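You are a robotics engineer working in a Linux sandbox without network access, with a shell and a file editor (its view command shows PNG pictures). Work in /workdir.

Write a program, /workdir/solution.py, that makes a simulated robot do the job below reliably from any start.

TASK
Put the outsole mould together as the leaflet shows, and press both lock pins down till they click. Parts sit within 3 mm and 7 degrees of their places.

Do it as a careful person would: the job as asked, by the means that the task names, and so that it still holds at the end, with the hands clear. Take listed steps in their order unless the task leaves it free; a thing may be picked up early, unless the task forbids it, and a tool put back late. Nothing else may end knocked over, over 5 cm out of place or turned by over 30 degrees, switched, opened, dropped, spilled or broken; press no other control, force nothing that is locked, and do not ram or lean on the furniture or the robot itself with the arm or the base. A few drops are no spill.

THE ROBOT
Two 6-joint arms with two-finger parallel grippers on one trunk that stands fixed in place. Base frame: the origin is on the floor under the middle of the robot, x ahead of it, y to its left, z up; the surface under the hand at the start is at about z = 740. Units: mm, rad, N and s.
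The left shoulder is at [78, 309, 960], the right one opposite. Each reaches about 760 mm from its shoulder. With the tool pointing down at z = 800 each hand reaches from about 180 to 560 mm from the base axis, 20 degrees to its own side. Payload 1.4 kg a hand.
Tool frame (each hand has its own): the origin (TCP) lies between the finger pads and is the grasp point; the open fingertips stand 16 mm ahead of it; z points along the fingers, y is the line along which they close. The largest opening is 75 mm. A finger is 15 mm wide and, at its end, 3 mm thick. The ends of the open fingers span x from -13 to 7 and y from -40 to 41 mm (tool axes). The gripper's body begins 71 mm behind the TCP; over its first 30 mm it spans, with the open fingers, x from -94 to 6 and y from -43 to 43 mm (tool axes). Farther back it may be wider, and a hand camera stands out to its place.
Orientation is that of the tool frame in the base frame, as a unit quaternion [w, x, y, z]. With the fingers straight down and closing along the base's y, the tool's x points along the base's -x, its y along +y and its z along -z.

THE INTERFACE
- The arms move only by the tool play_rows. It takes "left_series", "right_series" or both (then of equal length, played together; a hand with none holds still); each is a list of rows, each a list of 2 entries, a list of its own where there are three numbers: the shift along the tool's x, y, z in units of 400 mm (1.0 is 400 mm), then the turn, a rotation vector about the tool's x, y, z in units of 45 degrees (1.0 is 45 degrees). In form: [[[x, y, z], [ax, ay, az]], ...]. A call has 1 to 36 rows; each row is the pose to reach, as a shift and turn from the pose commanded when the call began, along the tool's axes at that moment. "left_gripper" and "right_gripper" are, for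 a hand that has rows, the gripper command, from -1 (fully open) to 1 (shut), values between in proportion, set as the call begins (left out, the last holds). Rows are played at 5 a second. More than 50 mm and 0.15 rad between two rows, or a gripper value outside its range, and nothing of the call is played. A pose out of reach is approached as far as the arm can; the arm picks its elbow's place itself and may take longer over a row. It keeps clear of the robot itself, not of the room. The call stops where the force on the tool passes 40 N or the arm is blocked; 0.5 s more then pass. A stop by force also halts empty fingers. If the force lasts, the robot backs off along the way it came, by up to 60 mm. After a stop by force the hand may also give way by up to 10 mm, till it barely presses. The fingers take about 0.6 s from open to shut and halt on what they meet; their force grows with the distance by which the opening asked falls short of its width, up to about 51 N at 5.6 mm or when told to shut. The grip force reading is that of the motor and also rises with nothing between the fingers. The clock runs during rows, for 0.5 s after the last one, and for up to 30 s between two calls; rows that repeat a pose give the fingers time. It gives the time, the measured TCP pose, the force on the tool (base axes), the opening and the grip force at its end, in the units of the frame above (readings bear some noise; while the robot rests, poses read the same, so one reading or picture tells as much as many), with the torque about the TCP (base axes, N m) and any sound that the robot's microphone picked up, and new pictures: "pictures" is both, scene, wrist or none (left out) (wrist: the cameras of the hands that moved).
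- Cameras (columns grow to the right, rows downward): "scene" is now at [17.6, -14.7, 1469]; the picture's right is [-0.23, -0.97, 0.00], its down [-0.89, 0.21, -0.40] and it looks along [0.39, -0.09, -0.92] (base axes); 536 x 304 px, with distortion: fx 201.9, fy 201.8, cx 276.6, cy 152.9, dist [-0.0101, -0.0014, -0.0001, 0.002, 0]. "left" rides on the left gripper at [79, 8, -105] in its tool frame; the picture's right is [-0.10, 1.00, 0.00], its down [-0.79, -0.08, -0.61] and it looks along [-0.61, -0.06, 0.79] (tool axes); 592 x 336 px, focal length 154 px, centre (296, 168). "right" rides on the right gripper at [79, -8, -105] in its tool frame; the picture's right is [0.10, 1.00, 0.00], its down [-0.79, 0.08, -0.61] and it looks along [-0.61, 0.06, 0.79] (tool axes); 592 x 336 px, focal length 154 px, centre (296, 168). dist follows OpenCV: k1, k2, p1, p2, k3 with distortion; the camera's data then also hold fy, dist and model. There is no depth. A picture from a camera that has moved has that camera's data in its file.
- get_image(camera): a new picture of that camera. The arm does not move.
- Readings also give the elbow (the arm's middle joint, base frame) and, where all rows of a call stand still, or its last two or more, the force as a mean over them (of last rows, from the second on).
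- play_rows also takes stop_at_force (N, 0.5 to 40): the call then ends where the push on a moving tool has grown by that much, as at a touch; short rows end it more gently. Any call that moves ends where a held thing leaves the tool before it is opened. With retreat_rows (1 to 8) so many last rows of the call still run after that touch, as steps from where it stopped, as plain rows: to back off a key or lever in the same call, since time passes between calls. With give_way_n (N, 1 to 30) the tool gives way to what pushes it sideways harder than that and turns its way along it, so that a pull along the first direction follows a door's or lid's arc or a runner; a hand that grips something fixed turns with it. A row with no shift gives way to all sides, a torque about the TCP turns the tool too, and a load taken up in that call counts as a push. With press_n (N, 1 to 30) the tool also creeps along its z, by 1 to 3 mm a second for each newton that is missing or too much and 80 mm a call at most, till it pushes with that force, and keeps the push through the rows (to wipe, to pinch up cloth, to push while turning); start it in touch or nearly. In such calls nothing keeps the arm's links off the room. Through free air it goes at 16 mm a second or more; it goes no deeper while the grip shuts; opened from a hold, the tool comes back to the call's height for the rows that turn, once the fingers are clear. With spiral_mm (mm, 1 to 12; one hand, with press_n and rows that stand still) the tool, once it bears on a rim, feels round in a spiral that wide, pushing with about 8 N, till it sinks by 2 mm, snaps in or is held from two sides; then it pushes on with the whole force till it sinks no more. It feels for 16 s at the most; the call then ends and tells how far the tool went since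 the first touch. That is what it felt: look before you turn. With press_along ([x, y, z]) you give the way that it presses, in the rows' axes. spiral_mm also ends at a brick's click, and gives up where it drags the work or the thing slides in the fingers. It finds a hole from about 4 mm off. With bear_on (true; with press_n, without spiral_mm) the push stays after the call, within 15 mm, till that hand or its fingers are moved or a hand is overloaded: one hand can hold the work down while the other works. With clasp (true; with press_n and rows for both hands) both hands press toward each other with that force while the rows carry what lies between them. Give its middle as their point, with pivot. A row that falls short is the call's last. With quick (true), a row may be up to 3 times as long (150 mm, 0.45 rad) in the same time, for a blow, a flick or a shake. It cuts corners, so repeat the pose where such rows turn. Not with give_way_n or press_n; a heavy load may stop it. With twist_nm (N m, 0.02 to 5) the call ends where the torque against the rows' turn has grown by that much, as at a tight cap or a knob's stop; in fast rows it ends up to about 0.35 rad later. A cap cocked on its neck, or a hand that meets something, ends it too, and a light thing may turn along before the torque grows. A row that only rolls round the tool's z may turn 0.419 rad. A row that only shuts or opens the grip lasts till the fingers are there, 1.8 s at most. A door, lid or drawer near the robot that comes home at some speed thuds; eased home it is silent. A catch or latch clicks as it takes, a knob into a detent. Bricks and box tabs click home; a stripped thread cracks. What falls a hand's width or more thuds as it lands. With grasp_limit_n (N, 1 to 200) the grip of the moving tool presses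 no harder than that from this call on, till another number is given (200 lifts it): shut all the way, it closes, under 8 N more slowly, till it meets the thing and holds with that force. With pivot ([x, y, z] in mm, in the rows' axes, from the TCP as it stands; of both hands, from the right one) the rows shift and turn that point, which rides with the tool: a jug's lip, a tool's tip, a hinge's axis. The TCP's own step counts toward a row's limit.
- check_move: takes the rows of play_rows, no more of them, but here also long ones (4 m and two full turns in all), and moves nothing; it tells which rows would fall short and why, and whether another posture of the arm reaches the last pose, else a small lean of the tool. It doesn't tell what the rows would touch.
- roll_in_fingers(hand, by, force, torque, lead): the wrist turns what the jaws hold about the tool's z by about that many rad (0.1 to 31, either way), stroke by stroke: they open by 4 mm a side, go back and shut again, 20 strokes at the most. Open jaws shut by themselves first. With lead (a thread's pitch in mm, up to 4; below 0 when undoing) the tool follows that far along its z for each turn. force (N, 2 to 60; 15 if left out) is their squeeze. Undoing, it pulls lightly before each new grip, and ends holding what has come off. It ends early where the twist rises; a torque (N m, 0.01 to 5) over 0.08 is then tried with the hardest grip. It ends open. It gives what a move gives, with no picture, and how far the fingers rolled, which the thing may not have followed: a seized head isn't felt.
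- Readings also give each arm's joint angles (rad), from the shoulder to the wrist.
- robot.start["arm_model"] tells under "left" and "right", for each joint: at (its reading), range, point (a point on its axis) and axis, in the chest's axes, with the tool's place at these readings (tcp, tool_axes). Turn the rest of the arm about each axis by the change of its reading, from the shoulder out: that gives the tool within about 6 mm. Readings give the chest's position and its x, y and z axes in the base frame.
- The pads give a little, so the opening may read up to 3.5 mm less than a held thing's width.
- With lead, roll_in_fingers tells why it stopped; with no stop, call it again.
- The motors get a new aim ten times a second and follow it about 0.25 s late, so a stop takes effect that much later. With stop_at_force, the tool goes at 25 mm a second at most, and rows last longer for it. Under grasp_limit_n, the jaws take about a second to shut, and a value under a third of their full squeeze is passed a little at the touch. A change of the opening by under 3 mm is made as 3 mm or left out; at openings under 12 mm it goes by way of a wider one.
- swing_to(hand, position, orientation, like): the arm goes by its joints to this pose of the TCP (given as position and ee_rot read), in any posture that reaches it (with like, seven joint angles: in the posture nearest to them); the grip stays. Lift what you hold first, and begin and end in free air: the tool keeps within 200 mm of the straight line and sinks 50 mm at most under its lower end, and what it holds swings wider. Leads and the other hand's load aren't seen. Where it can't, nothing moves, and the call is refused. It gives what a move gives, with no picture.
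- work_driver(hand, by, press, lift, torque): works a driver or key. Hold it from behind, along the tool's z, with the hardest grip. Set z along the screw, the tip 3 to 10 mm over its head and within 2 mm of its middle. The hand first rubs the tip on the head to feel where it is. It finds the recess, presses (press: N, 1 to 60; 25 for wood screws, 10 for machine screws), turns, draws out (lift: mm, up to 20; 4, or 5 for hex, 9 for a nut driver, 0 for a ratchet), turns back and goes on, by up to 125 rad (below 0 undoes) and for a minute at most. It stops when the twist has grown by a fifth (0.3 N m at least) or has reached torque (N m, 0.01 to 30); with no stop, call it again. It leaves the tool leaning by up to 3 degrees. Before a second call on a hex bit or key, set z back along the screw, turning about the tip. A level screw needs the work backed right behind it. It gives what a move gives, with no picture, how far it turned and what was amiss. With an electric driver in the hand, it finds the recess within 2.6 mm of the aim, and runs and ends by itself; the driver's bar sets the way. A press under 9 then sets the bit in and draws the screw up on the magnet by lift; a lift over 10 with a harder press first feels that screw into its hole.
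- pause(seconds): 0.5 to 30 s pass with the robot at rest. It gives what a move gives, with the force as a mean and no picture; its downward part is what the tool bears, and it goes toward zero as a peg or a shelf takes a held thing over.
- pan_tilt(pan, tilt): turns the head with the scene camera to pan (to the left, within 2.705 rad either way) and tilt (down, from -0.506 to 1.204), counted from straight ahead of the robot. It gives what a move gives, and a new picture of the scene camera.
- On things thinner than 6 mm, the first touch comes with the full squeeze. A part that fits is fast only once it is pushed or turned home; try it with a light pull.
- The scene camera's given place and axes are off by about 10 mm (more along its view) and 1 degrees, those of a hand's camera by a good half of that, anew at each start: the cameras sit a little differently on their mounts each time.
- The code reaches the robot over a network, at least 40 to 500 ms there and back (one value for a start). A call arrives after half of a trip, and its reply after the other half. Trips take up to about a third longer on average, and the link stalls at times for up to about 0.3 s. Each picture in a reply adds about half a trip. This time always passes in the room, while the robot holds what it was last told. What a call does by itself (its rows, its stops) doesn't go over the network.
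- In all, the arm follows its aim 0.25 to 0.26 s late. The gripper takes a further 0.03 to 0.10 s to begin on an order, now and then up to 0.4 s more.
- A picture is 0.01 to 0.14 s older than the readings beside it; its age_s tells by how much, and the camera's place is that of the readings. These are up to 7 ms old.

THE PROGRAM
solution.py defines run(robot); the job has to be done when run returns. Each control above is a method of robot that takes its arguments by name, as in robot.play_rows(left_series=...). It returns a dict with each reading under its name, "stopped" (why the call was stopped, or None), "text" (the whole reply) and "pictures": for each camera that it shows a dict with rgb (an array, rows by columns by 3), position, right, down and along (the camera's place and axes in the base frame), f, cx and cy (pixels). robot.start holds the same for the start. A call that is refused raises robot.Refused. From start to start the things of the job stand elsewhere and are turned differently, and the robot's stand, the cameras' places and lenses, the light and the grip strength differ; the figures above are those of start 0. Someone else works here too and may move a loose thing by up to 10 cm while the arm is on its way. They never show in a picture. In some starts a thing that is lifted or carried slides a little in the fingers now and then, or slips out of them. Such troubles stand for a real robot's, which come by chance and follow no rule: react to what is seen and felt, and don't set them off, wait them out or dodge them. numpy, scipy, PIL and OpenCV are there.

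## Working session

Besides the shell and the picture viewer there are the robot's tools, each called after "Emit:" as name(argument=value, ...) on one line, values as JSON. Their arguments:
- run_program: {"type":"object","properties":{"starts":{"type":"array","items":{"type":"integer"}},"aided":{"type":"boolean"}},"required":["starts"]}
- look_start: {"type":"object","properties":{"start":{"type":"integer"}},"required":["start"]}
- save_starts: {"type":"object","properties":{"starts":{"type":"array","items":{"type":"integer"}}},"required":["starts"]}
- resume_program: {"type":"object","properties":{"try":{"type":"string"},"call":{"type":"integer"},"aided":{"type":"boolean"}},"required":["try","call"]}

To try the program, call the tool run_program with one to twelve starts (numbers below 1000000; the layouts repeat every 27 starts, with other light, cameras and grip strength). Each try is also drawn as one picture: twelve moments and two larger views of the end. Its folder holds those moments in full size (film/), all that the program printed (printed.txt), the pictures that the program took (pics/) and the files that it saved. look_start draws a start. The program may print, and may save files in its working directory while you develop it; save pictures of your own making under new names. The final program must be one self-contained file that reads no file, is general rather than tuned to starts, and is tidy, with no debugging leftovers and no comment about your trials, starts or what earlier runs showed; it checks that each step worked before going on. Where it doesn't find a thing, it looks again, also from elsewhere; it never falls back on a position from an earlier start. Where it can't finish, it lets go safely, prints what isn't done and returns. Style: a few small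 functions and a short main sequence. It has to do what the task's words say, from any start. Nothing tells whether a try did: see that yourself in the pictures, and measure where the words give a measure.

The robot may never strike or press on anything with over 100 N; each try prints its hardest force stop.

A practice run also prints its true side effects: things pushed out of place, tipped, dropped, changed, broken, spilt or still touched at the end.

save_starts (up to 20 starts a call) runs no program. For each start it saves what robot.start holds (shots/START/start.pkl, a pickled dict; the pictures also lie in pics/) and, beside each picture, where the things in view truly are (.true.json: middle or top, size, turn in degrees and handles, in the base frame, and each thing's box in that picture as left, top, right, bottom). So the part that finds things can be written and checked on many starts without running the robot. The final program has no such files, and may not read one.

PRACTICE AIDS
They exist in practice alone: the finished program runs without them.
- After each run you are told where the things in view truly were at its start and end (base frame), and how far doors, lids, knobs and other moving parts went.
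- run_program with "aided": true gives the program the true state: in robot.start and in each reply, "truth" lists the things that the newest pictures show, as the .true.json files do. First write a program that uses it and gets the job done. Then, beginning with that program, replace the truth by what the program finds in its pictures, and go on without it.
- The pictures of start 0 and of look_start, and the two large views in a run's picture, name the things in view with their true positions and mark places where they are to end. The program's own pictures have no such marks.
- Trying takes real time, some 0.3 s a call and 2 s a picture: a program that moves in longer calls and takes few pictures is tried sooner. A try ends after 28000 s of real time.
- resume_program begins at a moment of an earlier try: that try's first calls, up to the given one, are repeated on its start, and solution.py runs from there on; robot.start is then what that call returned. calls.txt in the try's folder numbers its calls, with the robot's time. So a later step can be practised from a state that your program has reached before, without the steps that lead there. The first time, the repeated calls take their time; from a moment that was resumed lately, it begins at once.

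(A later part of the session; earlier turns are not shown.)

```bash
cd /workdir; cat src/30_vision.py src/40_filter.py
```

```text
# ---------------------------------------------------------------- pictures

FINGER_RIDGE = np.array([(6.9, 3.05, 14), (7, 7.4, -11), (7.3, 23.7, -50)])
FINGER_BACK = np.array([(-12.8, 0.92, 13), (-42.6, 0.92, -34)])
FINGER_END = np.array([(6.9, 0.9, 16.1), (6.9, 1.8, 16.1)])
GREYS = ('pale', 'paper', 'steel')


def finger_points(points, width, side):
    return (np.asarray(points, float) + (0, width / 2, 0)) * (1, side, 1)


def ramp(values, low, high):
    return np.clip((values - low) / (high - low), 0, 1).astype(np.float32)


def sampled(image, pixels):
    pixels = np.float32(pixels)
    return cv2.remap(image, pixels[..., 0], pixels[..., 1], cv2.INTER_CUBIC, borderMode=cv2.BORDER_REPLICATE)


def hidden(points, eye, things):
    """Which of the points one of the things hides from the eye."""
    covered, rays = np.zeros(len(points), bool), unit(points - eye)
    for thing in things:
        back = inverse(thing.where())
        near = norm(np.cross(rays, moved(thing.where(), thing.middle) - eye), axis=1) < norm(thing.extent)
        for prism in thing.prisms if near.any() else ():
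            covered[near] |= prism.hides(moved(back, points[near]), moved(back, eye))
    return covered


class View:
    """A picture from a hand's camera, with its colours judged against the table's."""

    def __init__(self, arm, picture):
        self.arm, self.focal = arm, picture['f']
        self.centre = np.array([picture['cx'], picture['cy']]) - 0.5
        self.rgb = cv2.GaussianBlur(np.float32(picture['rgb']), (0, 0), 0.6)
        self.size = np.array(self.rgb.shape[1::-1])
        self.place()
        logs = np.log(self.rgb + 6)
        colour = np.dstack([logs[..., 0] - logs[..., 1], logs[..., 1] - logs[..., 2], logs[..., 1]])
        warm, yellow, light = np.moveaxis(colour - self.table_colour(colour), -1, 0)
        lit = ramp(light, -2.0, -1.4)
        self.tones = {
            'green': ramp(-warm, 0.15, 0.45),
            'pale': ramp(-yellow - warm, 0.08, 0.25) * ramp(warm, -0.4, -0.25) * lit,
            'paper': ramp(-yellow - warm, 0.04, 0.12) * ramp(light, -0.5, -0.25),
            'steel': ramp(-yellow - warm, 0, 0.2) * ramp(warm, -0.4, -0.25),
            'yellow': ramp(yellow, 0.15, 0.5) * ramp(yellow - warm, 0, 0.25),
            'brown': ramp(warm + yellow, 0.08, 0.24) * ramp(warm, 0.03, 0.1) * ramp(yellow - warm, -0.6, -0.3) * lit,
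            'copper': ramp(warm, 0.25, 0.45),
            'red': ramp(warm - yellow, 0.4, 0.9),
            'dark': 1 - ramp(light, -1.3, -0.6)}

    def place(self):
        """Takes over the filter's present idea of the camera's pose."""
        self.tool, self.mount = self.arm.tool(), self.arm.mount()
        self.camera = self.tool @ self.mount
        mask = np.zeros(self.size[::-1], np.uint8)
        corners = [self.pixels(moved(self.tool, finger_points(
            [*FINGER_END, *FINGER_RIDGE, (9, 24, -72), (-55, 0, -56), *FINGER_BACK[::-1]], self.arm.width, side)))
            for side in (-1, 1)]
        body = self.pixels(moved(self.tool, [(7, -52, -56), (7, 52, -56), (25, 62, -95), (25, -62, -95)]))
        for polygon in corners + [body]:
            cv2.fillPoly(mask, [np.int32(np.round(polygon))], 1)
        self.open = cv2.dilate(mask, np.ones((5, 5), np.uint8)) == 0

    def table_colour(self, colour):
        """The commonest colour where the table should be; its hue is kept from picture to picture."""
        rows, columns = np.mgrid[4:self.size[1]:6, 4:self.size[0]:6]
        spots = self.on_level(np.dstack([columns, rows]), 0)
        seen = colour[rows, columns][self.open[rows, columns] & (np.abs(spots[..., 0] + 80) < 450)
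                                     & (np.abs(spots[..., 1] + 40) < 190)]
        hue = self.arm.table_hue
        if hue is None:
            hue = np.median(seen[seen[:, 2] > np.percentile(seen[:, 2], 40), :2], 0)
        alike = seen[norm(seen[:, :2] - hue, axis=1) < 0.08]
        if len(alike) > 150:
            self.arm.table_hue = np.median(alike[:, :2], 0)
            self.arm.table_light = np.percentile(alike[:, 2], 65)
        return np.float32([*self.arm.table_hue, self.arm.table_light])

    def pixels(self, points):
        local = moved(inverse(self.camera), points)
        return local[..., :2] / np.maximum(local[..., 2:], 1) * self.focal + self.centre

    def on_level(self, pixels, height):
        """Where the rays through the pixels meet the level plane at this height."""
        rays = np.concatenate([(pixels - self.centre) / self.focal, np.ones_like(pixels[..., :1])], -1)
        rays = rays @ self.camera[:3, :3].T
        return self.camera[:3, 3] + rays * (height - self.camera[2, 3]) / np.minimum(rays[..., 2:], -0.01)

    def inside(self, pixels):
        return ((pixels > 3) & (pixels < self.size - 4)).all(-1)

    def shows(self, points):
        """Which points lie in the picture and are not behind the gripper."""
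        pixels = self.pixels(points)
        shown = self.inside(pixels)
        shown[shown] = self.open[tuple(np.int32(np.round(pixels[shown])).T[::-1])]
        return shown

    def edge_offsets(self, pixels, normals, tone, spread):
        """How far along each normal the likeliest edge lies, and how clear it is (0 to 1).

        tone is the colour expected on the inner side, or None for an edge of any colours.
        """
        reach = min(2.5 * spread.max() + 1, 16)
        steps = np.arange(-reach - 2, reach + 2.01, 0.5)
        lines = pixels[:, None] + normals[:, None] * steps[:, None]
        colours = sampled(self.rgb, lines)
        rise = norm(colours[:, 2:] - colours[:, :-2], axis=2)
        level = (norm(colours[:, :-6], axis=2) + norm(colours[:, 6:], axis=2)) / 2 + 30
        before, here, after = rise[:, 1:-3], rise[:, 2:-2], rise[:, 3:-1]
        clear = ramp(here / level, 0.02, 0.16 if tone in ('', 'pale', 'paper', 'dark') else 0.07) * (here >= before) * (here > after)
        if tone not in ('', 'steel'):
            tones = sampled(self.tones[tone], lines)
            clear = clear * ramp(tones[:, :-6] - tones[:, 6:], -0.05 if tone in GREYS else 0.05, 0.3)
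        steps = steps[3:-3]
        best = (clear * np.sqrt(here) * np.exp(-0.5 * (steps / spread[:, None]) ** 2)).argmax(1)
        before, here, after, clear = (a[np.arange(len(best)), best] for a in (before, here, after, clear))
        fine = 0.25 * (before - after) / np.minimum(before - 2 * here + after, -1e-6)
        return steps[best] + np.clip(fine, -0.5, 0.5), clear * (np.abs(steps[best]) < 2.5 * spread + 1)

    def plan_view(self, tone, middle, radius, height, step, known):
        """A tone on a level square seen from above: 1 where it is, -1 where not, 0 where unseen or known."""
        marks = 2 * self.tones[tone] - 1
        for thing in known:
            corners = moved(thing.where(), thing.corners)
            corners = corners[moved(inverse(self.camera), corners)[:, 2] > 15]
            if len(corners) and (tone in GREYS or thing.prisms[0].tone not in GREYS):
                hull = cv2.convexHull(np.int32(np.round(self.pixels(corners))))
                cv2.fillPoly(marks, [hull], 0)
                cv2.polylines(marks, [hull], True, 0, 4)
        offsets = np.arange(-round(radius / step), round(radius / step) + 1) * step
        points = np.stack(np.broadcast_arrays(middle[0] + offsets, middle[1] + offsets[:, None], height), -1)
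        plan = sampled(marks, self.pixels(points)) * self.shows(points)
        if radius < 150:
            plan[plan < 0] *= ~hidden(points[plan < 0], self.camera[:3, 3], known)
        return plan

    def shadow(self, points, height):
        """Where the points appear in a plan view at this height."""
        eye = self.camera[:3, 3]
        return (eye + (points - eye) * (height - eye[2]) / np.minimum(points[:, 2:] - eye[2], -5))[:, :2]

    def stencil(self, prism, where, spot, radius, step):
        """Weights that add up to 1 over a plan view about the spot in which just this prism stands out."""
        side = 2 * round(radius / step) + 1
        mask = np.zeros((side, side), np.uint8)

        def cells(loop, z):
            flat = self.shadow(moved(where, np.c_[loop, np.full(len(loop), z)]), spot[2])
            return np.int32(np.round(((flat - spot[:2]) / step + side // 2) * 16))

        loops = [cells(prism.outline, prism.top)]
        if prism.shows == 'silhouette':
            loops = [cv2.convexHull(np.vstack(loops + [cells(prism.outline, prism.bottom)]))]
        elif prism.bottom == 0:
            loops += [cells(hole, prism.top) for hole in prism.holes]
        cv2.fillPoly(mask, loops, 1, shift=4)
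        brush = cv2.getStructuringElement(cv2.MORPH_ELLIPSE, (7, 7))
        outer, inner = cv2.dilate(mask, brush) - mask, mask - cv2.erode(mask, brush, iterations=2)
        return np.float32(inner / max(inner.sum(), 1) - outer / max(outer.sum(), 1)) / 2

    def search(self, name, guess, spot, radius, turns, known=()):
        """The best match for each turn of a guess about a spot, shifted within a radius; best first."""
        prisms = [prism for prism in SHAPES[name] if prism.tone]
        corners = moved(guess, corner_points(prisms))
        spot = np.array([*spot[:2], moved(guess, UP * prisms[0].top)[2]])
        margin = norm(self.shadow(corners, spot[2]) - spot[:2], axis=1).max() * 1.1 + 12
        step = 2.0 if margin > 120 else 1.0
        margin = round(min(margin, 220) / step) * step
        views = [self.plan_view(prism.tone, spot, radius + margin, spot[2], step, known) for prism in prisms]
        found = []
        for turn in turns:
            where = pose(spot, rot_z(turn)) @ pose(-spot) @ guess
            scores = sum(share * cv2.matchTemplate(view, self.stencil(prism, where, spot, margin, step), cv2.TM_CCORR)
                         for share, prism, view in zip((1,) if len(prisms) == 1 else (0.7, 0.3), prisms, views))
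            _, score, _, cell = cv2.minMaxLoc(scores)
            found.append((score, pose([*(np.array(cell) - len(scores) // 2) * step, 0]) @ where))
        return sorted(found, key=lambda match: -match[0])

    def blobs(self, tone, known):
        """Area and middle of the patches of a tone on the table that the known things do not explain."""
        plan = np.uint8(self.plan_view(tone, (0, 0), 500, 8, 2, known) > 0.1)
        _, _, stats, middles = cv2.connectedComponentsWithStats(plan)
        return [(4 * area, middle) for area, middle in zip(stats[1:, 4], 2 * middles[1:] - 500)
                if area > 10 and abs(middle[1]) < 275]


# ---------------------------------------------------------------- what is where

ARM_ERRORS = {
    'stand': np.array([100, 100, 2.5, 0.4 * DEG, 0.4 * DEG, 1 * DEG]),
    'offset': np.array([1.5, 2, 2, 2.5, 2.5, 2.5]) * DEG,
    'sag': np.array([0, 0.08, 0.15, 0.4, 0.4, 0.4]) * DEG,
    'play': np.array([0.05, 0.03, 0.03, 0.05, 0.05, 0.05]) * DEG,
    'lash': np.array([0, 0, 0, 0.08, 0.08, 0.08]) * DEG,
    'wobble': np.array([0.1, 0.08, 0.08, 0.15, 0.15, 0.15]) * DEG,
    'mount': np.array([6, 6, 8, 0.5 * DEG, 0.5 * DEG, 0.5 * DEG])}
USUAL_ERRORS = {
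    'sag': np.array([0, 0.02, 0.04, 0.35, 0.45, 0.3]) * DEG,
    'play': np.array([-0.15, -0.02, 0, -0.03, -0.04, -0.03]) * DEG,
    'lash': np.array([0, 0, 0, 0.09, 0.08, 0.08]) * DEG}
# How far the outline of a thing may be shifted and swollen in one picture (pixels), and its size be off (mm²).
OUTLINE_ERRORS = np.array([0.16, 0.16, 1.4, 70])
TABLE_HEIGHT = 740
ALUMINIUM = 2.65e-5  # N per mm³


class ArmModel:
    """Where an arm's tool and camera truly are, given its joint readings."""

    def __init__(self, name, reading):
        self.name, self.side = name, 1 if name == 'left' else -1
        self.shoulder = pose((60, 300 * self.side, 960))
        self.stand = pose((0, -520, -TABLE_HEIGHT), rot_z(90 * DEG)) @ self.shoulder
        self.errors = {key: np.zeros(6) + USUAL_ERRORS.get(key, 0) for key in ARM_ERRORS}
        self.table_hue = self.table_light = self.angles = self.load = None
        self.direction, self.travel = np.zeros(6), np.zeros(6)
        self.read(reading)

    def read(self, reading):
        j, mirror = reading[self.name + '_joint angles'], -self.side
        angles = np.array([mirror * j[0], j[1], j[3] - 90 * DEG, j[4], mirror * (90 * DEG - j[5]), mirror * j[6]])
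        if self.angles is not None:
            self.direction = np.clip(self.direction + (angles - self.angles) / (0.2 * DEG), -1, 1)
            self.travel += np.abs(angles - self.angles)
        self.angles, self.width = angles, reading[self.name + '_width']

    def causes(self, angles):
        """What each kind of joint error is proportional to."""
        load = gravity_torques(angles)
        return {'offset': 1, 'sag': load, 'play': self.direction, 'lash': np.tanh(load / 0.08), 'wobble': 1}

    def bias(self, angles):
        return sum(self.errors[key] * cause for key, cause in self.causes(angles).items())

    def root(self):
        return nudged(self.stand, self.errors['stand'])

    def tool(self, angles=None):
        angles = self.angles if angles is None else angles
        return self.root() @ chain(angles + self.bias(angles))[0]

    def mount(self):
        along, right = np.array([-0.609, -0.06 * self.side, 0.791]), np.array([-0.098 * self.side, 0.995, 0])
        axes = Rotation.from_matrix(np.c_[right, np.cross(along, right), along]).as_matrix()
        return nudged(pose((79.3, 7.8 * self.side, -105.4), axes), self.errors['mount'])


class Thing:
    """A part on the table or in the mould; while it is held, its pose is counted from the tool."""

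    def __init__(self, name, where):
        self.name, self.prisms, self.pose, self.holder = name, SHAPES[name], where, None
        self.corners = corner_points(self.prisms)
        self.middle = (self.corners.max(0) + self.corners.min(0)) / 2
        self.extent = self.corners.max(0) - self.middle
        self.weight = ALUMINIUM * sum(prism.volume for prism in self.prisms)

    def where(self):
        return self.holder.tool() @ self.pose if self.holder else self.pose


class World:
    """A Kalman filter over the arms' errors and the things' poses, fed with edges in pictures."""

    def __init__(self, arms):
        self.arms, self.things, self.slots, self.covariance = arms, [], {}, np.zeros((0, 0))
        for arm in arms:
            for key, spread in ARM_ERRORS.items():
                self.doubt((arm, key), spread)
        self.base = self.add('base', pose(), np.zeros(6))

    def doubt(self, key, spread, afresh=False):
        """Adds uncertainty to an entry of the filter, or starts the entry afresh."""
        if key not in self.slots:
            self.slots[key] = slice(len(self.covariance), len(self.covariance) + len(spread))
            self.covariance = np.pad(self.covariance, (0, len(spread)))
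        slot = self.slots[key]
        if afresh:
            self.covariance[slot, :] = self.covariance[:, slot] = 0
        self.covariance[slot, slot] += np.diag(np.square(spread)) if np.ndim(spread) == 1 else spread @ spread.T

    def add(self, name, where, spread):
        self.things.append(Thing(name, where))
        self.doubt(self.things[-1], spread)
        return self.things[-1]

    def remove(self, thing):
        gone = self.slots.pop(thing)
        self.things.remove(thing)
        self.covariance = np.delete(np.delete(self.covariance, gone, 0), gone, 1)
        self.slots = {key: slice(6 * k, 6 * k + 6) for k, key in enumerate(self.slots)}

    def shift(self, change):
        for key, slot in self.slots.items():
            if isinstance(key, Thing):
                key.pose = nudged(key.pose, change[slot]) if change[slot].any() else key.pose
            else:
                key[0].errors[key[1]] += change[slot]

    def age(self, arm):
        """Lets the arm's wobble drift by as much as its joints have moved."""
        kept = np.exp(-0.06 - arm.travel.sum() / 2 - arm.travel / (0.05, 0.4, 0.4, 0.4, 0.2, 0.2))
        slot = self.slots[arm, 'wobble']
        self.covariance[slot, :] *= kept[:, None]
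        self.covariance[:, slot] *= kept
        arm.errors['wobble'] *= kept
        self.doubt((arm, 'wobble'), ARM_ERRORS['wobble'] * np.sqrt(1 - kept ** 2))
        arm.travel = np.zeros(6)

    def tool_rates(self, arm):
        """The tool's twist for each entry of the filter."""
        rates, root = np.zeros((6, len(self.covariance))), arm.root()
        joints = np.kron(np.eye(2), root[:3, :3]) @ jacobian(arm.angles + arm.bias(arm.angles))
        for key, cause in arm.causes(arm.angles).items():
            rates[:, self.slots[arm, key]] = joints * cause
        rates[:, self.slots[arm, 'stand']] = carried_twist(root, arm.tool())
        return rates

    def hand_over(self, thing, arm):
        """Counts a thing's pose from this arm's tool from now on, or from the mould if arm is None."""
        tool, where, slot = (arm or thing.holder).tool(), thing.where(), self.slots[thing]
        rates = carried_twist(tool, where) @ self.tool_rates(arm or thing.holder)
        turn, change = np.kron(np.eye(2), tool[:3, :3]), np.eye(len(self.covariance))
        change[slot] = turn.T @ (change[slot] - rates) if arm else turn @ change[slot] + rates
        self.covariance = change @ self.covariance @ change.T
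        (arm or thing.holder).load = thing if arm else None
        thing.holder, thing.pose = arm, inverse(tool) @ where if arm else where

    def visible_edges(self, view, thing):
        """Rows of point, direction and outer side for the thing's edges in view, and their tones.

        A plate's outline against another plate is left out, and at the pocket's rim its top edge stands in for it.
        """
        where, eye = thing.where(), view.camera[:3, 3]
        rows, tones = [], []
        for prism in thing.prisms:
            if prism.tone:
                edges = prism.edges(moved(inverse(where), eye))
                rows.append(edges[:, :9])
                tones += ['' if hole else prism.tone for hole in edges[:, 9]]
        rows, tones = np.vstack(rows).reshape(-1, 3, 3) @ where[:3, :3].T, np.array(tones, str)
        rows[:, 0] += where[:3, 3]
        seen = np.ones(len(rows), bool)
        if thing.name in PLATE_X:
            sunk = self.base.prisms[0].distance(rows[:, 0]) < 2.5
            rows[sunk, 0] += thing.prisms[0].top * where[:3, 2]
            tones[sunk] = ''
            plates = [other for other in self.things if other is not thing and other.name in PLATE_X]
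            seen = sunk | ~hidden(3 * rows[:, 0] - 2 * eye, eye, plates)
        seen &= view.shows(rows[:, 0])
        seen[seen] = ~hidden(rows[seen, 0], eye, self.things)
        return rows[seen], tones[seen]

    @staticmethod
    def finger_edges(view):
        rows = []
        for side in (-1, 1):
            for line, outward in ((FINGER_RIDGE, (0.3, side, 0.5)), (FINGER_BACK, (-1, -side, 0.5)),
                                  (FINGER_END, (1, 0, 1))):
                line = finger_points(line, view.arm.width, side)
                for a, b in zip(line, line[1:]):
                    count = int(norm(b - a) / 6) + 3
                    rows += [(a + (b - a) * (k + 0.5) / count, unit(b - a), outward) for k in range(count)]
        rows = np.array(rows) @ view.tool[:3, :3].T
        rows[:, 0] += view.tool[:3, 3]
        return rows, np.full(len(rows), 'dark')

    def edge_rates(self, view, thing, rows):
        """Each edge's pixel, and how far it moves for each outline error and each entry of the filter."""
        points, along, outward = rows.transpose(1, 0, 2)
        arm, axes, rays = view.arm, view.camera[:3, :3], points - view.camera[:3, 3]
        planes = np.cross(along, rays)
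        planes *= np.sign((planes * outward).sum(1))[:, None] / norm(planes @ axes[:, :2], axis=1)[:, None]
        pixels, normals = view.pixels(points), planes @ axes[:, :2]
        gain = planes * view.focal / (rays @ axes[:, 2:])

        def about(frame, local):
            rates = np.hstack([gain, np.cross(points - frame[:3, 3], gain)])
            return rates @ np.kron(np.eye(2), view.tool[:3, :3]) if local else rates

        held = thing is None or thing.holder is arm
        rates = np.zeros((len(points), len(self.covariance)))
        if not held:
            rates -= about(view.tool, False) @ self.tool_rates(arm)
        if thing is not None:
            rates[:, self.slots[thing]] += about(thing.where(), held)
        rates[:, self.slots[arm, 'mount']] -= about(view.camera, True)
        farther = (moved(thing.where(), thing.middle) - view.camera[:3, 3]) / thing.extent.max() ** 2 if thing else 0 * UP
        return pixels, np.c_[normals, np.ones(len(points)), gain @ farther], rates

    def measure(self, view, thing, covariance, narrowing):
        """Looks for a thing's edges near their expected places; None stands for the fingers."""
        rows, tones = self.visible_edges(view, thing) if thing else self.finger_edges(view)
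        pixels, normals, rates = self.edge_rates(view, thing, rows)
        spread = np.clip(np.sqrt(np.abs((rates @ covariance * rates).sum(1))) * narrowing, 0.9, 6)
        offsets, clear = np.zeros((2, len(rows)))
        for tone in set(tones):
            k = tones == tone
            offsets[k], clear[k] = view.edge_offsets(pixels[k], normals[k, :2], tone, spread[k])
        return rates, normals, offsets, clear, spread

    def observe(self, view, things, hint=None, least=-1):
        """Fits the things to the picture; gives the share of each one's edges that was found (-1: unseen).

        hint is an entry of the filter and a change to it from which the fit begins. The fit is taken
        back if the share of all edges is under least, and the second result tells whether it was kept.
        """
        prior, total = self.covariance, np.zeros(len(self.covariance))
        if hint:
            total[self.slots[hint[0]]] = hint[1]
            self.shift(total)
            view.place()
        for narrowing in (1.3, 0.7, 0.35, 0.15, 0):
            measured = [self.measure(view, thing, prior, narrowing) for thing in things]
            step = np.zeros(len(prior))
            for round_ in range(3):
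                weight, pull = np.zeros_like(prior), np.zeros(len(prior))
                for rates, normals, offsets, clear, spread in measured:
                    misfit = (offsets - rates @ step) / (spread * (1.5, 0.8, 0.6)[round_])
                    shares = clear / (1 + misfit ** 2) / spread * min(2, 120 / (len(clear) + 1))
                    both = np.c_[rates, normals, offsets]
                    sums = both.T @ (both * shares[:, None])
                    own = slice(len(prior), -1)
                    sums -= sums[:, own] @ np.linalg.solve(sums[own, own] + np.diag(OUTLINE_ERRORS ** -2.0), sums[own])
                    weight += sums[:len(prior), :len(prior)]
                    pull += sums[:len(prior), -1]
                posterior = np.linalg.solve(np.eye(len(prior)) + prior @ weight, prior)
                step = posterior @ (pull + weight @ total) - total
            self.shift(step)
            total += step
            view.place()
        found = [clear * (np.abs(offsets - rates @ step) < 1) for rates, _, offsets, clear, _ in measured]
        kept = sum(map(sum, found)) > least * sum(map(len, found))
        if kept:
            self.covariance = (posterior + posterior.T) / 2
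        else:
            self.shift(-total)
            view.place()
        return [edges.mean() if len(edges) > 8 else -1 for edges in found], kept

    def find_fingers(self, view):
        """Learns how the camera sits on its mount from where the fingers stand in the picture."""
        rows, _ = self.finger_edges(view)
        normals = self.edge_rates(view, None, rows)[1][:, :2]
        shifts = np.mgrid[-18:19:2, -18:19:2, -22:23:2].reshape(3, -1).T
        pixels = view.pixels(rows[:, 0] - (shifts @ view.tool[:3, :3].T)[:, None])
        light = np.log(view.rgb[..., 1] + 10)
        contrast = np.clip(sampled(light, pixels + 2.5 * normals) - sampled(light, pixels - 2.5 * normals), -0.5, 0.5)
        hint = (view.arm, 'mount'), np.r_[shifts[contrast.sum(1).argmax()], 0, 0, 0]
        return self.observe(view, [None], hint)[0][0]

    def find_base(self, view):
        """Ties the arm to the mould by the base in the picture; tells whether it was found."""
        found = view.search('base', pose(), (0, 0), 160, np.arange(-12, 13, 3) * DEG)[0][1]
        root = view.arm.root()
        hint = (view.arm, 'stand'), twist_between(root, inverse(found) @ root)
        return self.observe(view, [self.base], hint, least=0.55)[0][0] >= 0.55
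```

```bash
cd /workdir; cat src/50_arm.py src/60_cell.py
```

```text
# ---------------------------------------------------------------- moving an arm

STICKING = np.array([4, 16, 13, 10, 7, 5]) / 1000
STIFFNESS = np.array([80, 80, 80, 10, 10, 10]) * 1000
LEVERS = np.array([450, 450, 350, 240, 170, 100])
OPEN, EMPTY = 75, 1.5
FINGERTIP = np.array([7, 0, 16])


class Arm(ArmModel):
    """Moves an arm in its joints' terms, leading each joint by what its friction holds back."""

    def __init__(self, robot, name):
        super().__init__(name, robot.start)
        self.robot, self.aim = robot, self.angles
        self.leads = np.array([-STICKING, STICKING])
        self.rest = np.array([0.6 * self.side, 0, 0.3, 1.2, 0, 0])

    def solve(self, tools):
        """The joint readings at which the tool truly has these poses."""
        angles = joint_angles(inverse(self.root()) @ tools)
        return angles - self.bias(angles if angles.ndim == 1 else self.angles)

    def nearest(self, tool):
        return np.clip(self.solve(tool), JOINT_LOW + 0.03, JOINT_HIGH - 0.03)

    def strain(self, tools):
        """How awkward these poses are for the arm; infinite where they are out of reach."""
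        angles = self.solve(tools)
        room = np.minimum(angles - JOINT_LOW, JOINT_HIGH - angles)
        stretch = np.maximum(-0.3 - angles[..., 2], 0) / 0.25
        cost = (0.1 / np.maximum(room, 0.01)).sum(-1) + 0.7 * np.square(angles[..., 4:]).sum(-1) + stretch ** 2
        return np.where(room.min(-1) > 0.07, cost, np.inf)

    def play(self, aims, width=None, **options):
        """Plays rows through these joint aims."""
        aims = [aim for start, end in zip([self.aim, *aims], aims) for aim in self.sweep(start, end)]
        while len(aims) > 36:
            self.play(aims[:36], width)
            aims = aims[36:]
        start = inverse(chain(self.aim)[0])
        steps = [start @ chain(aim)[0] for aim in aims]
        options[self.name + '_series'] = [[list(step[:3, 3] / 400), list(rotation_vector(step[:3, :3]) / (45 * DEG))]
                                          for step in steps]
        if width is not None:
            options[self.name + '_gripper'] = float(np.clip(1 - 2 * width / OPEN, -1, 1))
        try:
            reply = self.robot.play_rows(**options)
        except self.robot.Refused as refusal:
            raise Trouble(f'the {self.name} arm refused a move: {refusal}') from None
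        self.read(reply)
        self.aim = self.angles if reply['stopped'] else np.array(aims[-1])
        if reply['stopped'] or norm(chain(self.aim)[0][:3, 3] - chain(self.angles)[0][:3, 3]) > 150:
            self.settle_aim()
            raise Trouble(f"the {self.name} arm was stopped: {reply['stopped']}")
        if self.load and self.width < EMPTY:
            raise Trouble(f'the {self.load.name} slipped out of the fingers')
        return reply

    def settle_aim(self):
        """Makes the pose at which the arm stands its commanded pose."""
        tool = self.shoulder @ chain(self.angles)[0]
        turn = np.roll(Rotation.from_matrix(tool[:3, :3]).as_quat(), 1)
        with contextlib.suppress(self.robot.Refused):
            reply = self.robot.swing_to(hand=self.name, position=list(tool[:3, 3]), orientation=list(turn))
            self.aim = self.angles
            self.read(reply)

    def sweep(self, start, end, step=35):
        """Joint aims that lead evenly from start to end."""
        poses = [chain(angles)[0] for angles in np.linspace(start, end, 5)]
        twists = np.array([twist_between(a, b) for a, b in zip(poses, poses[1:])])
        count = 4 * max(norm(twists[:, :3], axis=1).max() / step, norm(twists[:, 3:], axis=1).max() / 0.12)
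        return list(np.linspace(start, end, int(count) + 2)[1:])

    def line(self, start, end, step):
        """Joint aims that keep the tool on the straight line between two poses."""
        twist = twist_between(start, end)
        count = int(max(norm(twist[:3]) / step, norm(twist[3:]) / 0.07)) + 1
        return [self.nearest(nudged(start, twist * (k + 1) / count)) for k in range(count)]

    def loading(self, angles, force, point):
        """How far the aims must lead the joints for a point of the hand to exert this force."""
        push = force @ self.root()[:3, :3]
        return np.r_[push, np.cross(chain(angles)[0][:3, :3] @ point, push)] @ jacobian(angles) / STIFFNESS

    def led(self, path):
        """The aims that lead each joint along a path against its friction and the load, and the share of each lead."""
        def bearing(angles):
            return self.loading(angles, self.load.weight * UP, self.load.pose[:3, 3]) if self.load else 0

        low, high = self.leads
        share, aims = np.clip((self.aim - self.angles - bearing(self.angles) - low) / (high - low), 0, 1), []
        for last, angles in zip([self.angles, *path], path):
            share = np.clip(share + (angles - last) * LEVERS, 0, 1)
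            aims.append(angles + bearing(angles) + low + share * (high - low))
        return aims, share

    def follow(self, path, width=None):
        """Moves along a path through free air and learns the leads from what is missing at its end."""
        aims, share = self.led(path + path[-1:])
        self.play(aims, width)
        missing = path[-1] - self.angles
        if np.abs(missing).max() < 0.025:
            self.leads += 0.3 * np.clip(missing, -0.01, 0.01) * [share == 0, share == 1]
            self.leads = np.clip(self.leads, np.outer((-2, 0.1), STICKING), np.outer((-0.1, 2), STICKING))

    def glide(self, tool, step=8):
        self.follow(self.line(self.tool(), tool, step))

    def urge(self, steps):
        """Goes through steps of (tool pose, force, rows), loading the joints so that the load or fingertip pushes thus."""
        path, loads, start, before = [], [], self.tool(), np.zeros(3)
        point = self.load.pose[:3, 3] if self.load else FINGERTIP
        for tool, force, rows in steps:
            for share in np.arange(1, rows + 1) / rows:
                path.append(self.nearest(nudged(start, twist_between(start, tool) * share)))
                loads.append(self.loading(path[-1], before + (force - before) * share, point))
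            start, before = tool, force
        return self.play(list(np.add(self.led(path)[0], loads)))

    def grip(self, width, **options):
        return self.play([self.aim] * 5, width, **options)


# ---------------------------------------------------------------- keeping clear of things

@functools.lru_cache(maxsize=None)
def gripper_points(width):
    """Rows of a point on the hand, in the tool's frame, and the room that it needs."""
    points = []
    for z in (16, 13, 9, 4, -3, -11, -22, -34, -45, -56):
        back = np.interp(z, (-56, -34, 13, 16), (-55, -42.6, -12.8, -8))
        thick = np.interp(z, (-50, -11, 14), (24, 7.4, 3.1))
        room = np.interp(z, (-56, 13), (6, 1))
        for x in np.linspace(back, 7, int((7 - back) / 8) + 2):
            points += [(x, side * (width / 2 + y), z, room) for side in (-1, 1) for y in (0, thick)]
    points += [(x, y, z, 8) for x in np.linspace(-94, 6, 8) for y in np.linspace(-43, 43, 7) for z in (-71, -101)]
    points += [(x, y, -105, 24) for x in (25, 50, 79) for y in (-14, 14)]
    return np.array(points + [(-44, 0, -135, 50), (-44, 0, -175, 60)])


def clearance(points, room, things):
    """The least spare room between these points and the table or any of the things."""
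    least = (points[..., 2] - room).min()
    room = np.broadcast_to(room, points.shape[:-1])
    for thing in things:
        local = moved(inverse(thing.pose), points)
        near = (np.abs(local - thing.middle) < thing.extent + room[..., None] + 25).all(-1)
        if near.any():
            least = min(least, *((prism.distance(local[near]) - room[near]).min() for prism in thing.prisms))
    return least


def hand_clearance(tools, widths, things):
    points = np.vstack([gripper_points(round(width)) for width in widths])
    return clearance(np.array([moved(tool, points[:, :3]) for tool in tools]), points[:, 3], things)


# ---------------------------------------------------------------- looking and finding

LOOSE = {'green': ['heel', 'arch', 'ball', 'toe'], 'pale': ['frame', 'lid'], 'brown': ['rack', 'filler'],
         'yellow': ['stamp', 'bush'], 'red': ['lock pin'], 'copper': ['vent'], 'steel': ['guide pin']}
SURVEY = [(-300, -80), (-400, -170), (-380, 100), (-200, 110), (-100, -170),
          (220, -140), (380, -50), (280, 110), (60, 90)]
ON_TABLE = np.array([3, 3, 0.2, 0.003, 0.003, 0.08])
ON_A_PART = np.array([3, 3, 2.5, 0.12, 0.12, 0.08])


class Cell(World):
    """The robot at the table: it travels, looks and finds the parts."""

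    def __init__(self, robot):
        super().__init__([Arm(robot, 'right'), Arm(robot, 'left')])
        self.arm, self.eyes, self.leads = self.arms[0], [], []
        self.missing = [*LOOSE['green'], *LOOSE['pale'], *LOOSE['brown'], 'stamp', 'lock pin', 'lock pin']
        self.fallen, self.suspects = set(), set()
        self.add('next workplace', pose((-645, 0, 0)), np.zeros(6))

    def named(self, name):
        return [thing for thing in self.things if thing.name == name]

    def standing(self, but=None):
        return [thing for thing in self.things if not thing.holder and thing is not but]

    def path_clearance(self, arm, path, width):
        tools = [arm.root() @ chain(angles + arm.bias(arm.angles))[0] for angles in path]
        least = min(hand_clearance(tools, {width, arm.width}, self.standing()), min(tool[2, 3] for tool in tools) - 50)
        if arm.load:
            points = np.array([moved(tool @ arm.load.pose, arm.load.corners[::3]) for tool in tools])
            least = min(least, clearance(points, np.array(3), self.standing()))
        return least

    def travel(self, arm, tool, width=None):
        """Goes up, across and down to a pose, no higher than is needed to keep clear of everything."""
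        if arm is not self.arm:
            self.park(self.arm)
            self.arm = arm
        start, routes = arm.tool(), []
        for height, pull in itertools.product((0, 20, 45, 75, 110, 150), (0, 0.3, 0.7)):
            level = max(start[2, 3], tool[2, 3]) + height
            above = [raised(end, level - end[2, 3]) for end in (start, tool)]
            first, last = (arm.nearest(end) for end in above)
            middle = (first + last) / 2
            middle[1:4] += pull * (arm.rest - middle)[1:4]
            path = [first] + arm.sweep(first, middle, 12) + arm.sweep(middle, last, 12)
            routes.append((self.path_clearance(arm, path, width or arm.width), above, first, middle, last))
            if routes[-1][0] > 22:
                break
        room, above, first, middle, last = max(routes, key=lambda route: route[0] - route[1][0][2, 3] / 50)
        if room < 0:
            raise Trouble(f'the {arm.name} hand has no free way')
        arm.follow([*arm.line(start, above[0], 20), first, *arm.sweep(first, middle), *arm.sweep(middle, last), last,
                    last, *arm.line(above[1], tool, 12)], width)

    def park(self, arm):
        if norm(arm.angles - arm.rest) > 0.1:
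            self.travel(arm, arm.tool(arm.rest))

    def picture(self, arm):
        reply = arm.play([arm.aim], pictures='wrist')
        self.age(arm)
        return View(arm, reply['pictures'][arm.name])

    def look(self, arm, view=None):
        """Takes a picture and fits to it all that is known and near."""
        view = view or self.picture(arm)
        things = [thing for thing in self.things if thing.prisms[0].tone
                  and norm(thing.where()[:3, 3] - view.camera[:3, 3]) < 300 + 2 * thing.extent[0]]
        view.shares = dict.fromkeys(self.things, -1)
        if things:
            shares, kept = self.observe(view, things, least=0.62)
            if not kept:
                self.doubt((arm, 'wobble'), 3 * ARM_ERRORS['wobble'])
                shares, _ = self.observe(view, things)
            view.shares.update(zip(things, shares))
        for thing, share in view.shares.items():
            if share > 0.5:
                self.suspects.discard(thing)
            elif 0 <= share < 0.15:
                self.suspects.add(thing)
        return view

    def look_at(self, point, distance, arms=None):
        """Looks at a point from the best place near this distance, and not from where it did lately."""
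        point, options = np.array(point, float), []
        for arm in arms or self.arms:
            outward = math.atan2(*(point - arm.root()[:3, 3])[1::-1])
            for turn, pitch, farther in itertools.product((0, -25, 25, -55, 55), range(-30, 51, 10), (0, 40, 100, 180)):
                axes = hand_axes(outward + turn * DEG, pitch * DEG)
                eye = point - axes @ (-0.29, 0, 0.956) * (distance + farther)
                tool = pose(eye - axes @ (79, 0, -105), axes)
                again = sum(norm(eye - before) < 60 and norm(point - aim) < 30 for before, aim in self.eyes[-12:])
                cost = farther / 50 + ((pitch + 10) / 35) ** 2 + (arm is not self.arm) + 2 * again
                options.append((cost + arm.strain(tool), arm, tool, eye))
        round_it = point + np.array([(0, 0, 0), (22, 0, -6), (-22, 0, -6), (0, 22, -6), (0, -22, -6)])
        others = [thing for thing in self.standing() if clearance(point[None] * (1, 1, 0) + 15 * UP, np.zeros(1), [thing]) > 0]
        options = [(cost + hidden(round_it, eye, others) @ (6, 1, 1, 1, 1), arm, tool, eye)
                   for cost, arm, tool, eye in sorted(options, key=lambda option: option[0])[:120] if cost < np.inf]
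        for _, arm, tool, eye in sorted(options, key=lambda option: option[0]):
            if hand_clearance([tool], {OPEN}, self.standing()) > 12:
                self.eyes.append((eye, point))
                self.travel(arm, tool, OPEN)
                return self.look(arm)
        raise Trouble('no hand can look there')

    def find_mould(self, arm):
        """Finds the fixed base and learns the arm's errors from a few views of it."""
        for aside in (0, 60, -60):
            self.travel(arm, pose((-40 * arm.side + aside, -100, 240), hand_axes((90 - 15 * arm.side) * DEG, 15 * DEG)))
            view = self.picture(arm)
            if self.find_fingers(view) > 0.5 and self.find_base(view):
                break
        else:
            raise Trouble(f'the {arm.name} camera does not find the base')
        views = []
        for x, y, z, yaw, pitch in ((20, -100, 190, 15, 40), (100, -70, 150, -15, 20), (110, -130, 130, 55, 25),
                                    (40, -110, 120, 0, 30)):
            tool = pose((-arm.side * x, y, z), hand_axes((90 - arm.side * yaw) * DEG, pitch * DEG))
            if arm.strain(tool) < np.inf:
                self.travel(arm, tool)
                views.append(self.picture(arm))
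                self.observe(views[-1], [self.base, None])
        return views

    def find_leaflet(self, views):
        turns = np.arange(-24, 25, 2) * DEG
        matches = [view.search('leaflet foot', pose((0, 160, 0)), (0, 160), 130, turns, [self.base])[0] for view in views]
        score, foot = max(matches, key=lambda match: match[0])
        if score < 0.25:
            raise Trouble('the leaflet is not to be seen')
        self.add('leaflet', foot @ pose(axes=rot_x(75 * DEG)), np.zeros(6))

    def recognise(self, view, names, spot, radius):
        """The name and pose of the part that fits best near the spot, if any does."""
        fits = [(1.05, None, None)]
        for name in set(names):
            for rest in rests(name)[:1 + (name in self.fallen)]:
                turns = [0] if name in ROUND and rest[2, 2] > 0.5 else np.arange(0, 360, 5) * DEG
                matches = view.search(name, pose(spot) @ rest, spot, radius, turns, self.standing())
                for _ in range(4):
                    if matches and matches[0][0] > 0.15:
                        score, where = matches[0]
                        thing = self.add(name, where, ON_A_PART if spot[2] else ON_TABLE)
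                        fits.append((min(0.25 + score / 2, 0.65) + self.observe(view, [thing], least=2)[0][0], name, where))
                        self.remove(thing)
                        matches = [match for match in matches if norm(twist_between(where, match[1])[3:]) > 0.6]
        return max(fits, key=lambda fit: fit[0])[1:]

    def forget(self, thing):
        """Counts a part as missing, to be looked for first where it was."""
        self.note(moved(thing.where(), thing.middle)[:2], [thing.name], 300 if thing.extent[0] > 100 else 160)
        self.missing.append(thing.name)
        self.remove(thing)

    def note(self, spot, names, distance):
        self.leads.append({'spot': spot, 'names': names, 'distance': distance, 'looks': 0})

    def stock_rack(self, view, rack):
        """Expects the small parts in the rack's seats, turning it the way that the bush shows."""
        def seat(where, name, x):
            return where @ pose((x, 0, RACK_TOP - (20 if name == 'guide pin' else 7)))

        def bush_score(where):
            guess = seat(where, 'bush', *RACK_SEATS['bush'])
            return view.search('bush', guess, guess[:3, 3], 6, [0])[0][0]

        rack.pose = max((rack.pose, rack.pose @ pose(axes=rot_z(math.pi))), key=bush_score)
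        for name, seats in RACK_SEATS.items():
            for x in seats:
                self.add(name, seat(rack.pose, name, x), np.array([2, 2, 0.5, 0.01, 0.01, 0]))

    def ground(self, view, spot):
        """The point on top of a thing, or on the table, on which a part lies that appears at this spot."""
        for height in range(LID_TOP, 0, -1):
            point = np.c_[view.shadow(np.array([(*spot, 8)]), height + 8), height]
            if clearance(point - 0.5 * UP, np.zeros(1), self.standing()) < 0:
                return point[0]
        return np.r_[spot, 0]

    def follow_blobs(self, view, aim):
        """Recognises the missing things that are near enough in this view, and notes the rest for a closer look."""
        for tone, kinds in LOOSE.items():
            blobs = view.blobs(tone, self.standing()) if set(kinds) & set(self.missing) else []
            for area, spot in sorted(blobs, key=lambda blob: -blob[0]):
                names = [name for name in kinds if (name in self.missing or tone == 'green')
                         and 0.25 < area / cv2.contourArea(np.float32(SHAPES[name][0].outline)) < 12]
                if clearance(np.array([(*spot, 9)]), np.array(8), self.standing()) < 0:
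                    names = [name for name in names if name in self.fallen]
                if not set(names) & set(self.missing):
                    continue
                large = area > 2500 and tone != 'green'
                ground = self.ground(view, spot) if set(names) & self.fallen else np.r_[spot, 0]
                spot = ground[:2]
                near = norm(ground - view.camera[:3, 3]) < (380 if large else 230) or norm(spot - aim) < 25
                name, where = self.recognise(view, names, ground, 60 if large else 16) if near else (None, None)
                if name in self.missing:
                    self.missing.remove(name)
                    thing = self.add(name, where, ON_A_PART if ground[2] else ON_TABLE)
                    self.observe(view, [thing])
                    if name == 'rack':
                        self.stock_rack(view, thing)
                elif all(norm(spot - lead['spot']) > 25 for lead in self.leads):
                    self.note(spot, names, 300 if large else 160)

    def survey(self, wanted):
        """Looks over the table until none of the wanted parts is missing; tells whether that came about."""
        spots = list(SURVEY)
        while set(wanted) & set(self.missing):
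            leads = [lead for lead in self.leads if lead['looks'] < 3 and set(lead['names']) & set(self.missing) & set(wanted)
                     and (lead['distance'] > 200 or 'rack' not in self.missing)
                     and all(norm(lead['spot'] - moved(thing.pose, thing.middle)[:2]) > 20 for thing in self.standing())]
            if leads:
                lead = min(leads, key=lambda lead: 1000 * lead['looks'] + norm(lead['spot'] - self.arm.tool()[:2, 3]))
                lead['looks'] += 1
                spot, distance = lead['spot'], lead['distance']
            elif spots:
                spot, distance = np.array(spots.pop(0)), 280
            else:
                break
            try:
                self.follow_blobs(self.look_at((*spot, 12), distance), spot)
            except Trouble:
                continue
        self.leads = []
        return not set(wanted) & set(self.missing)
```

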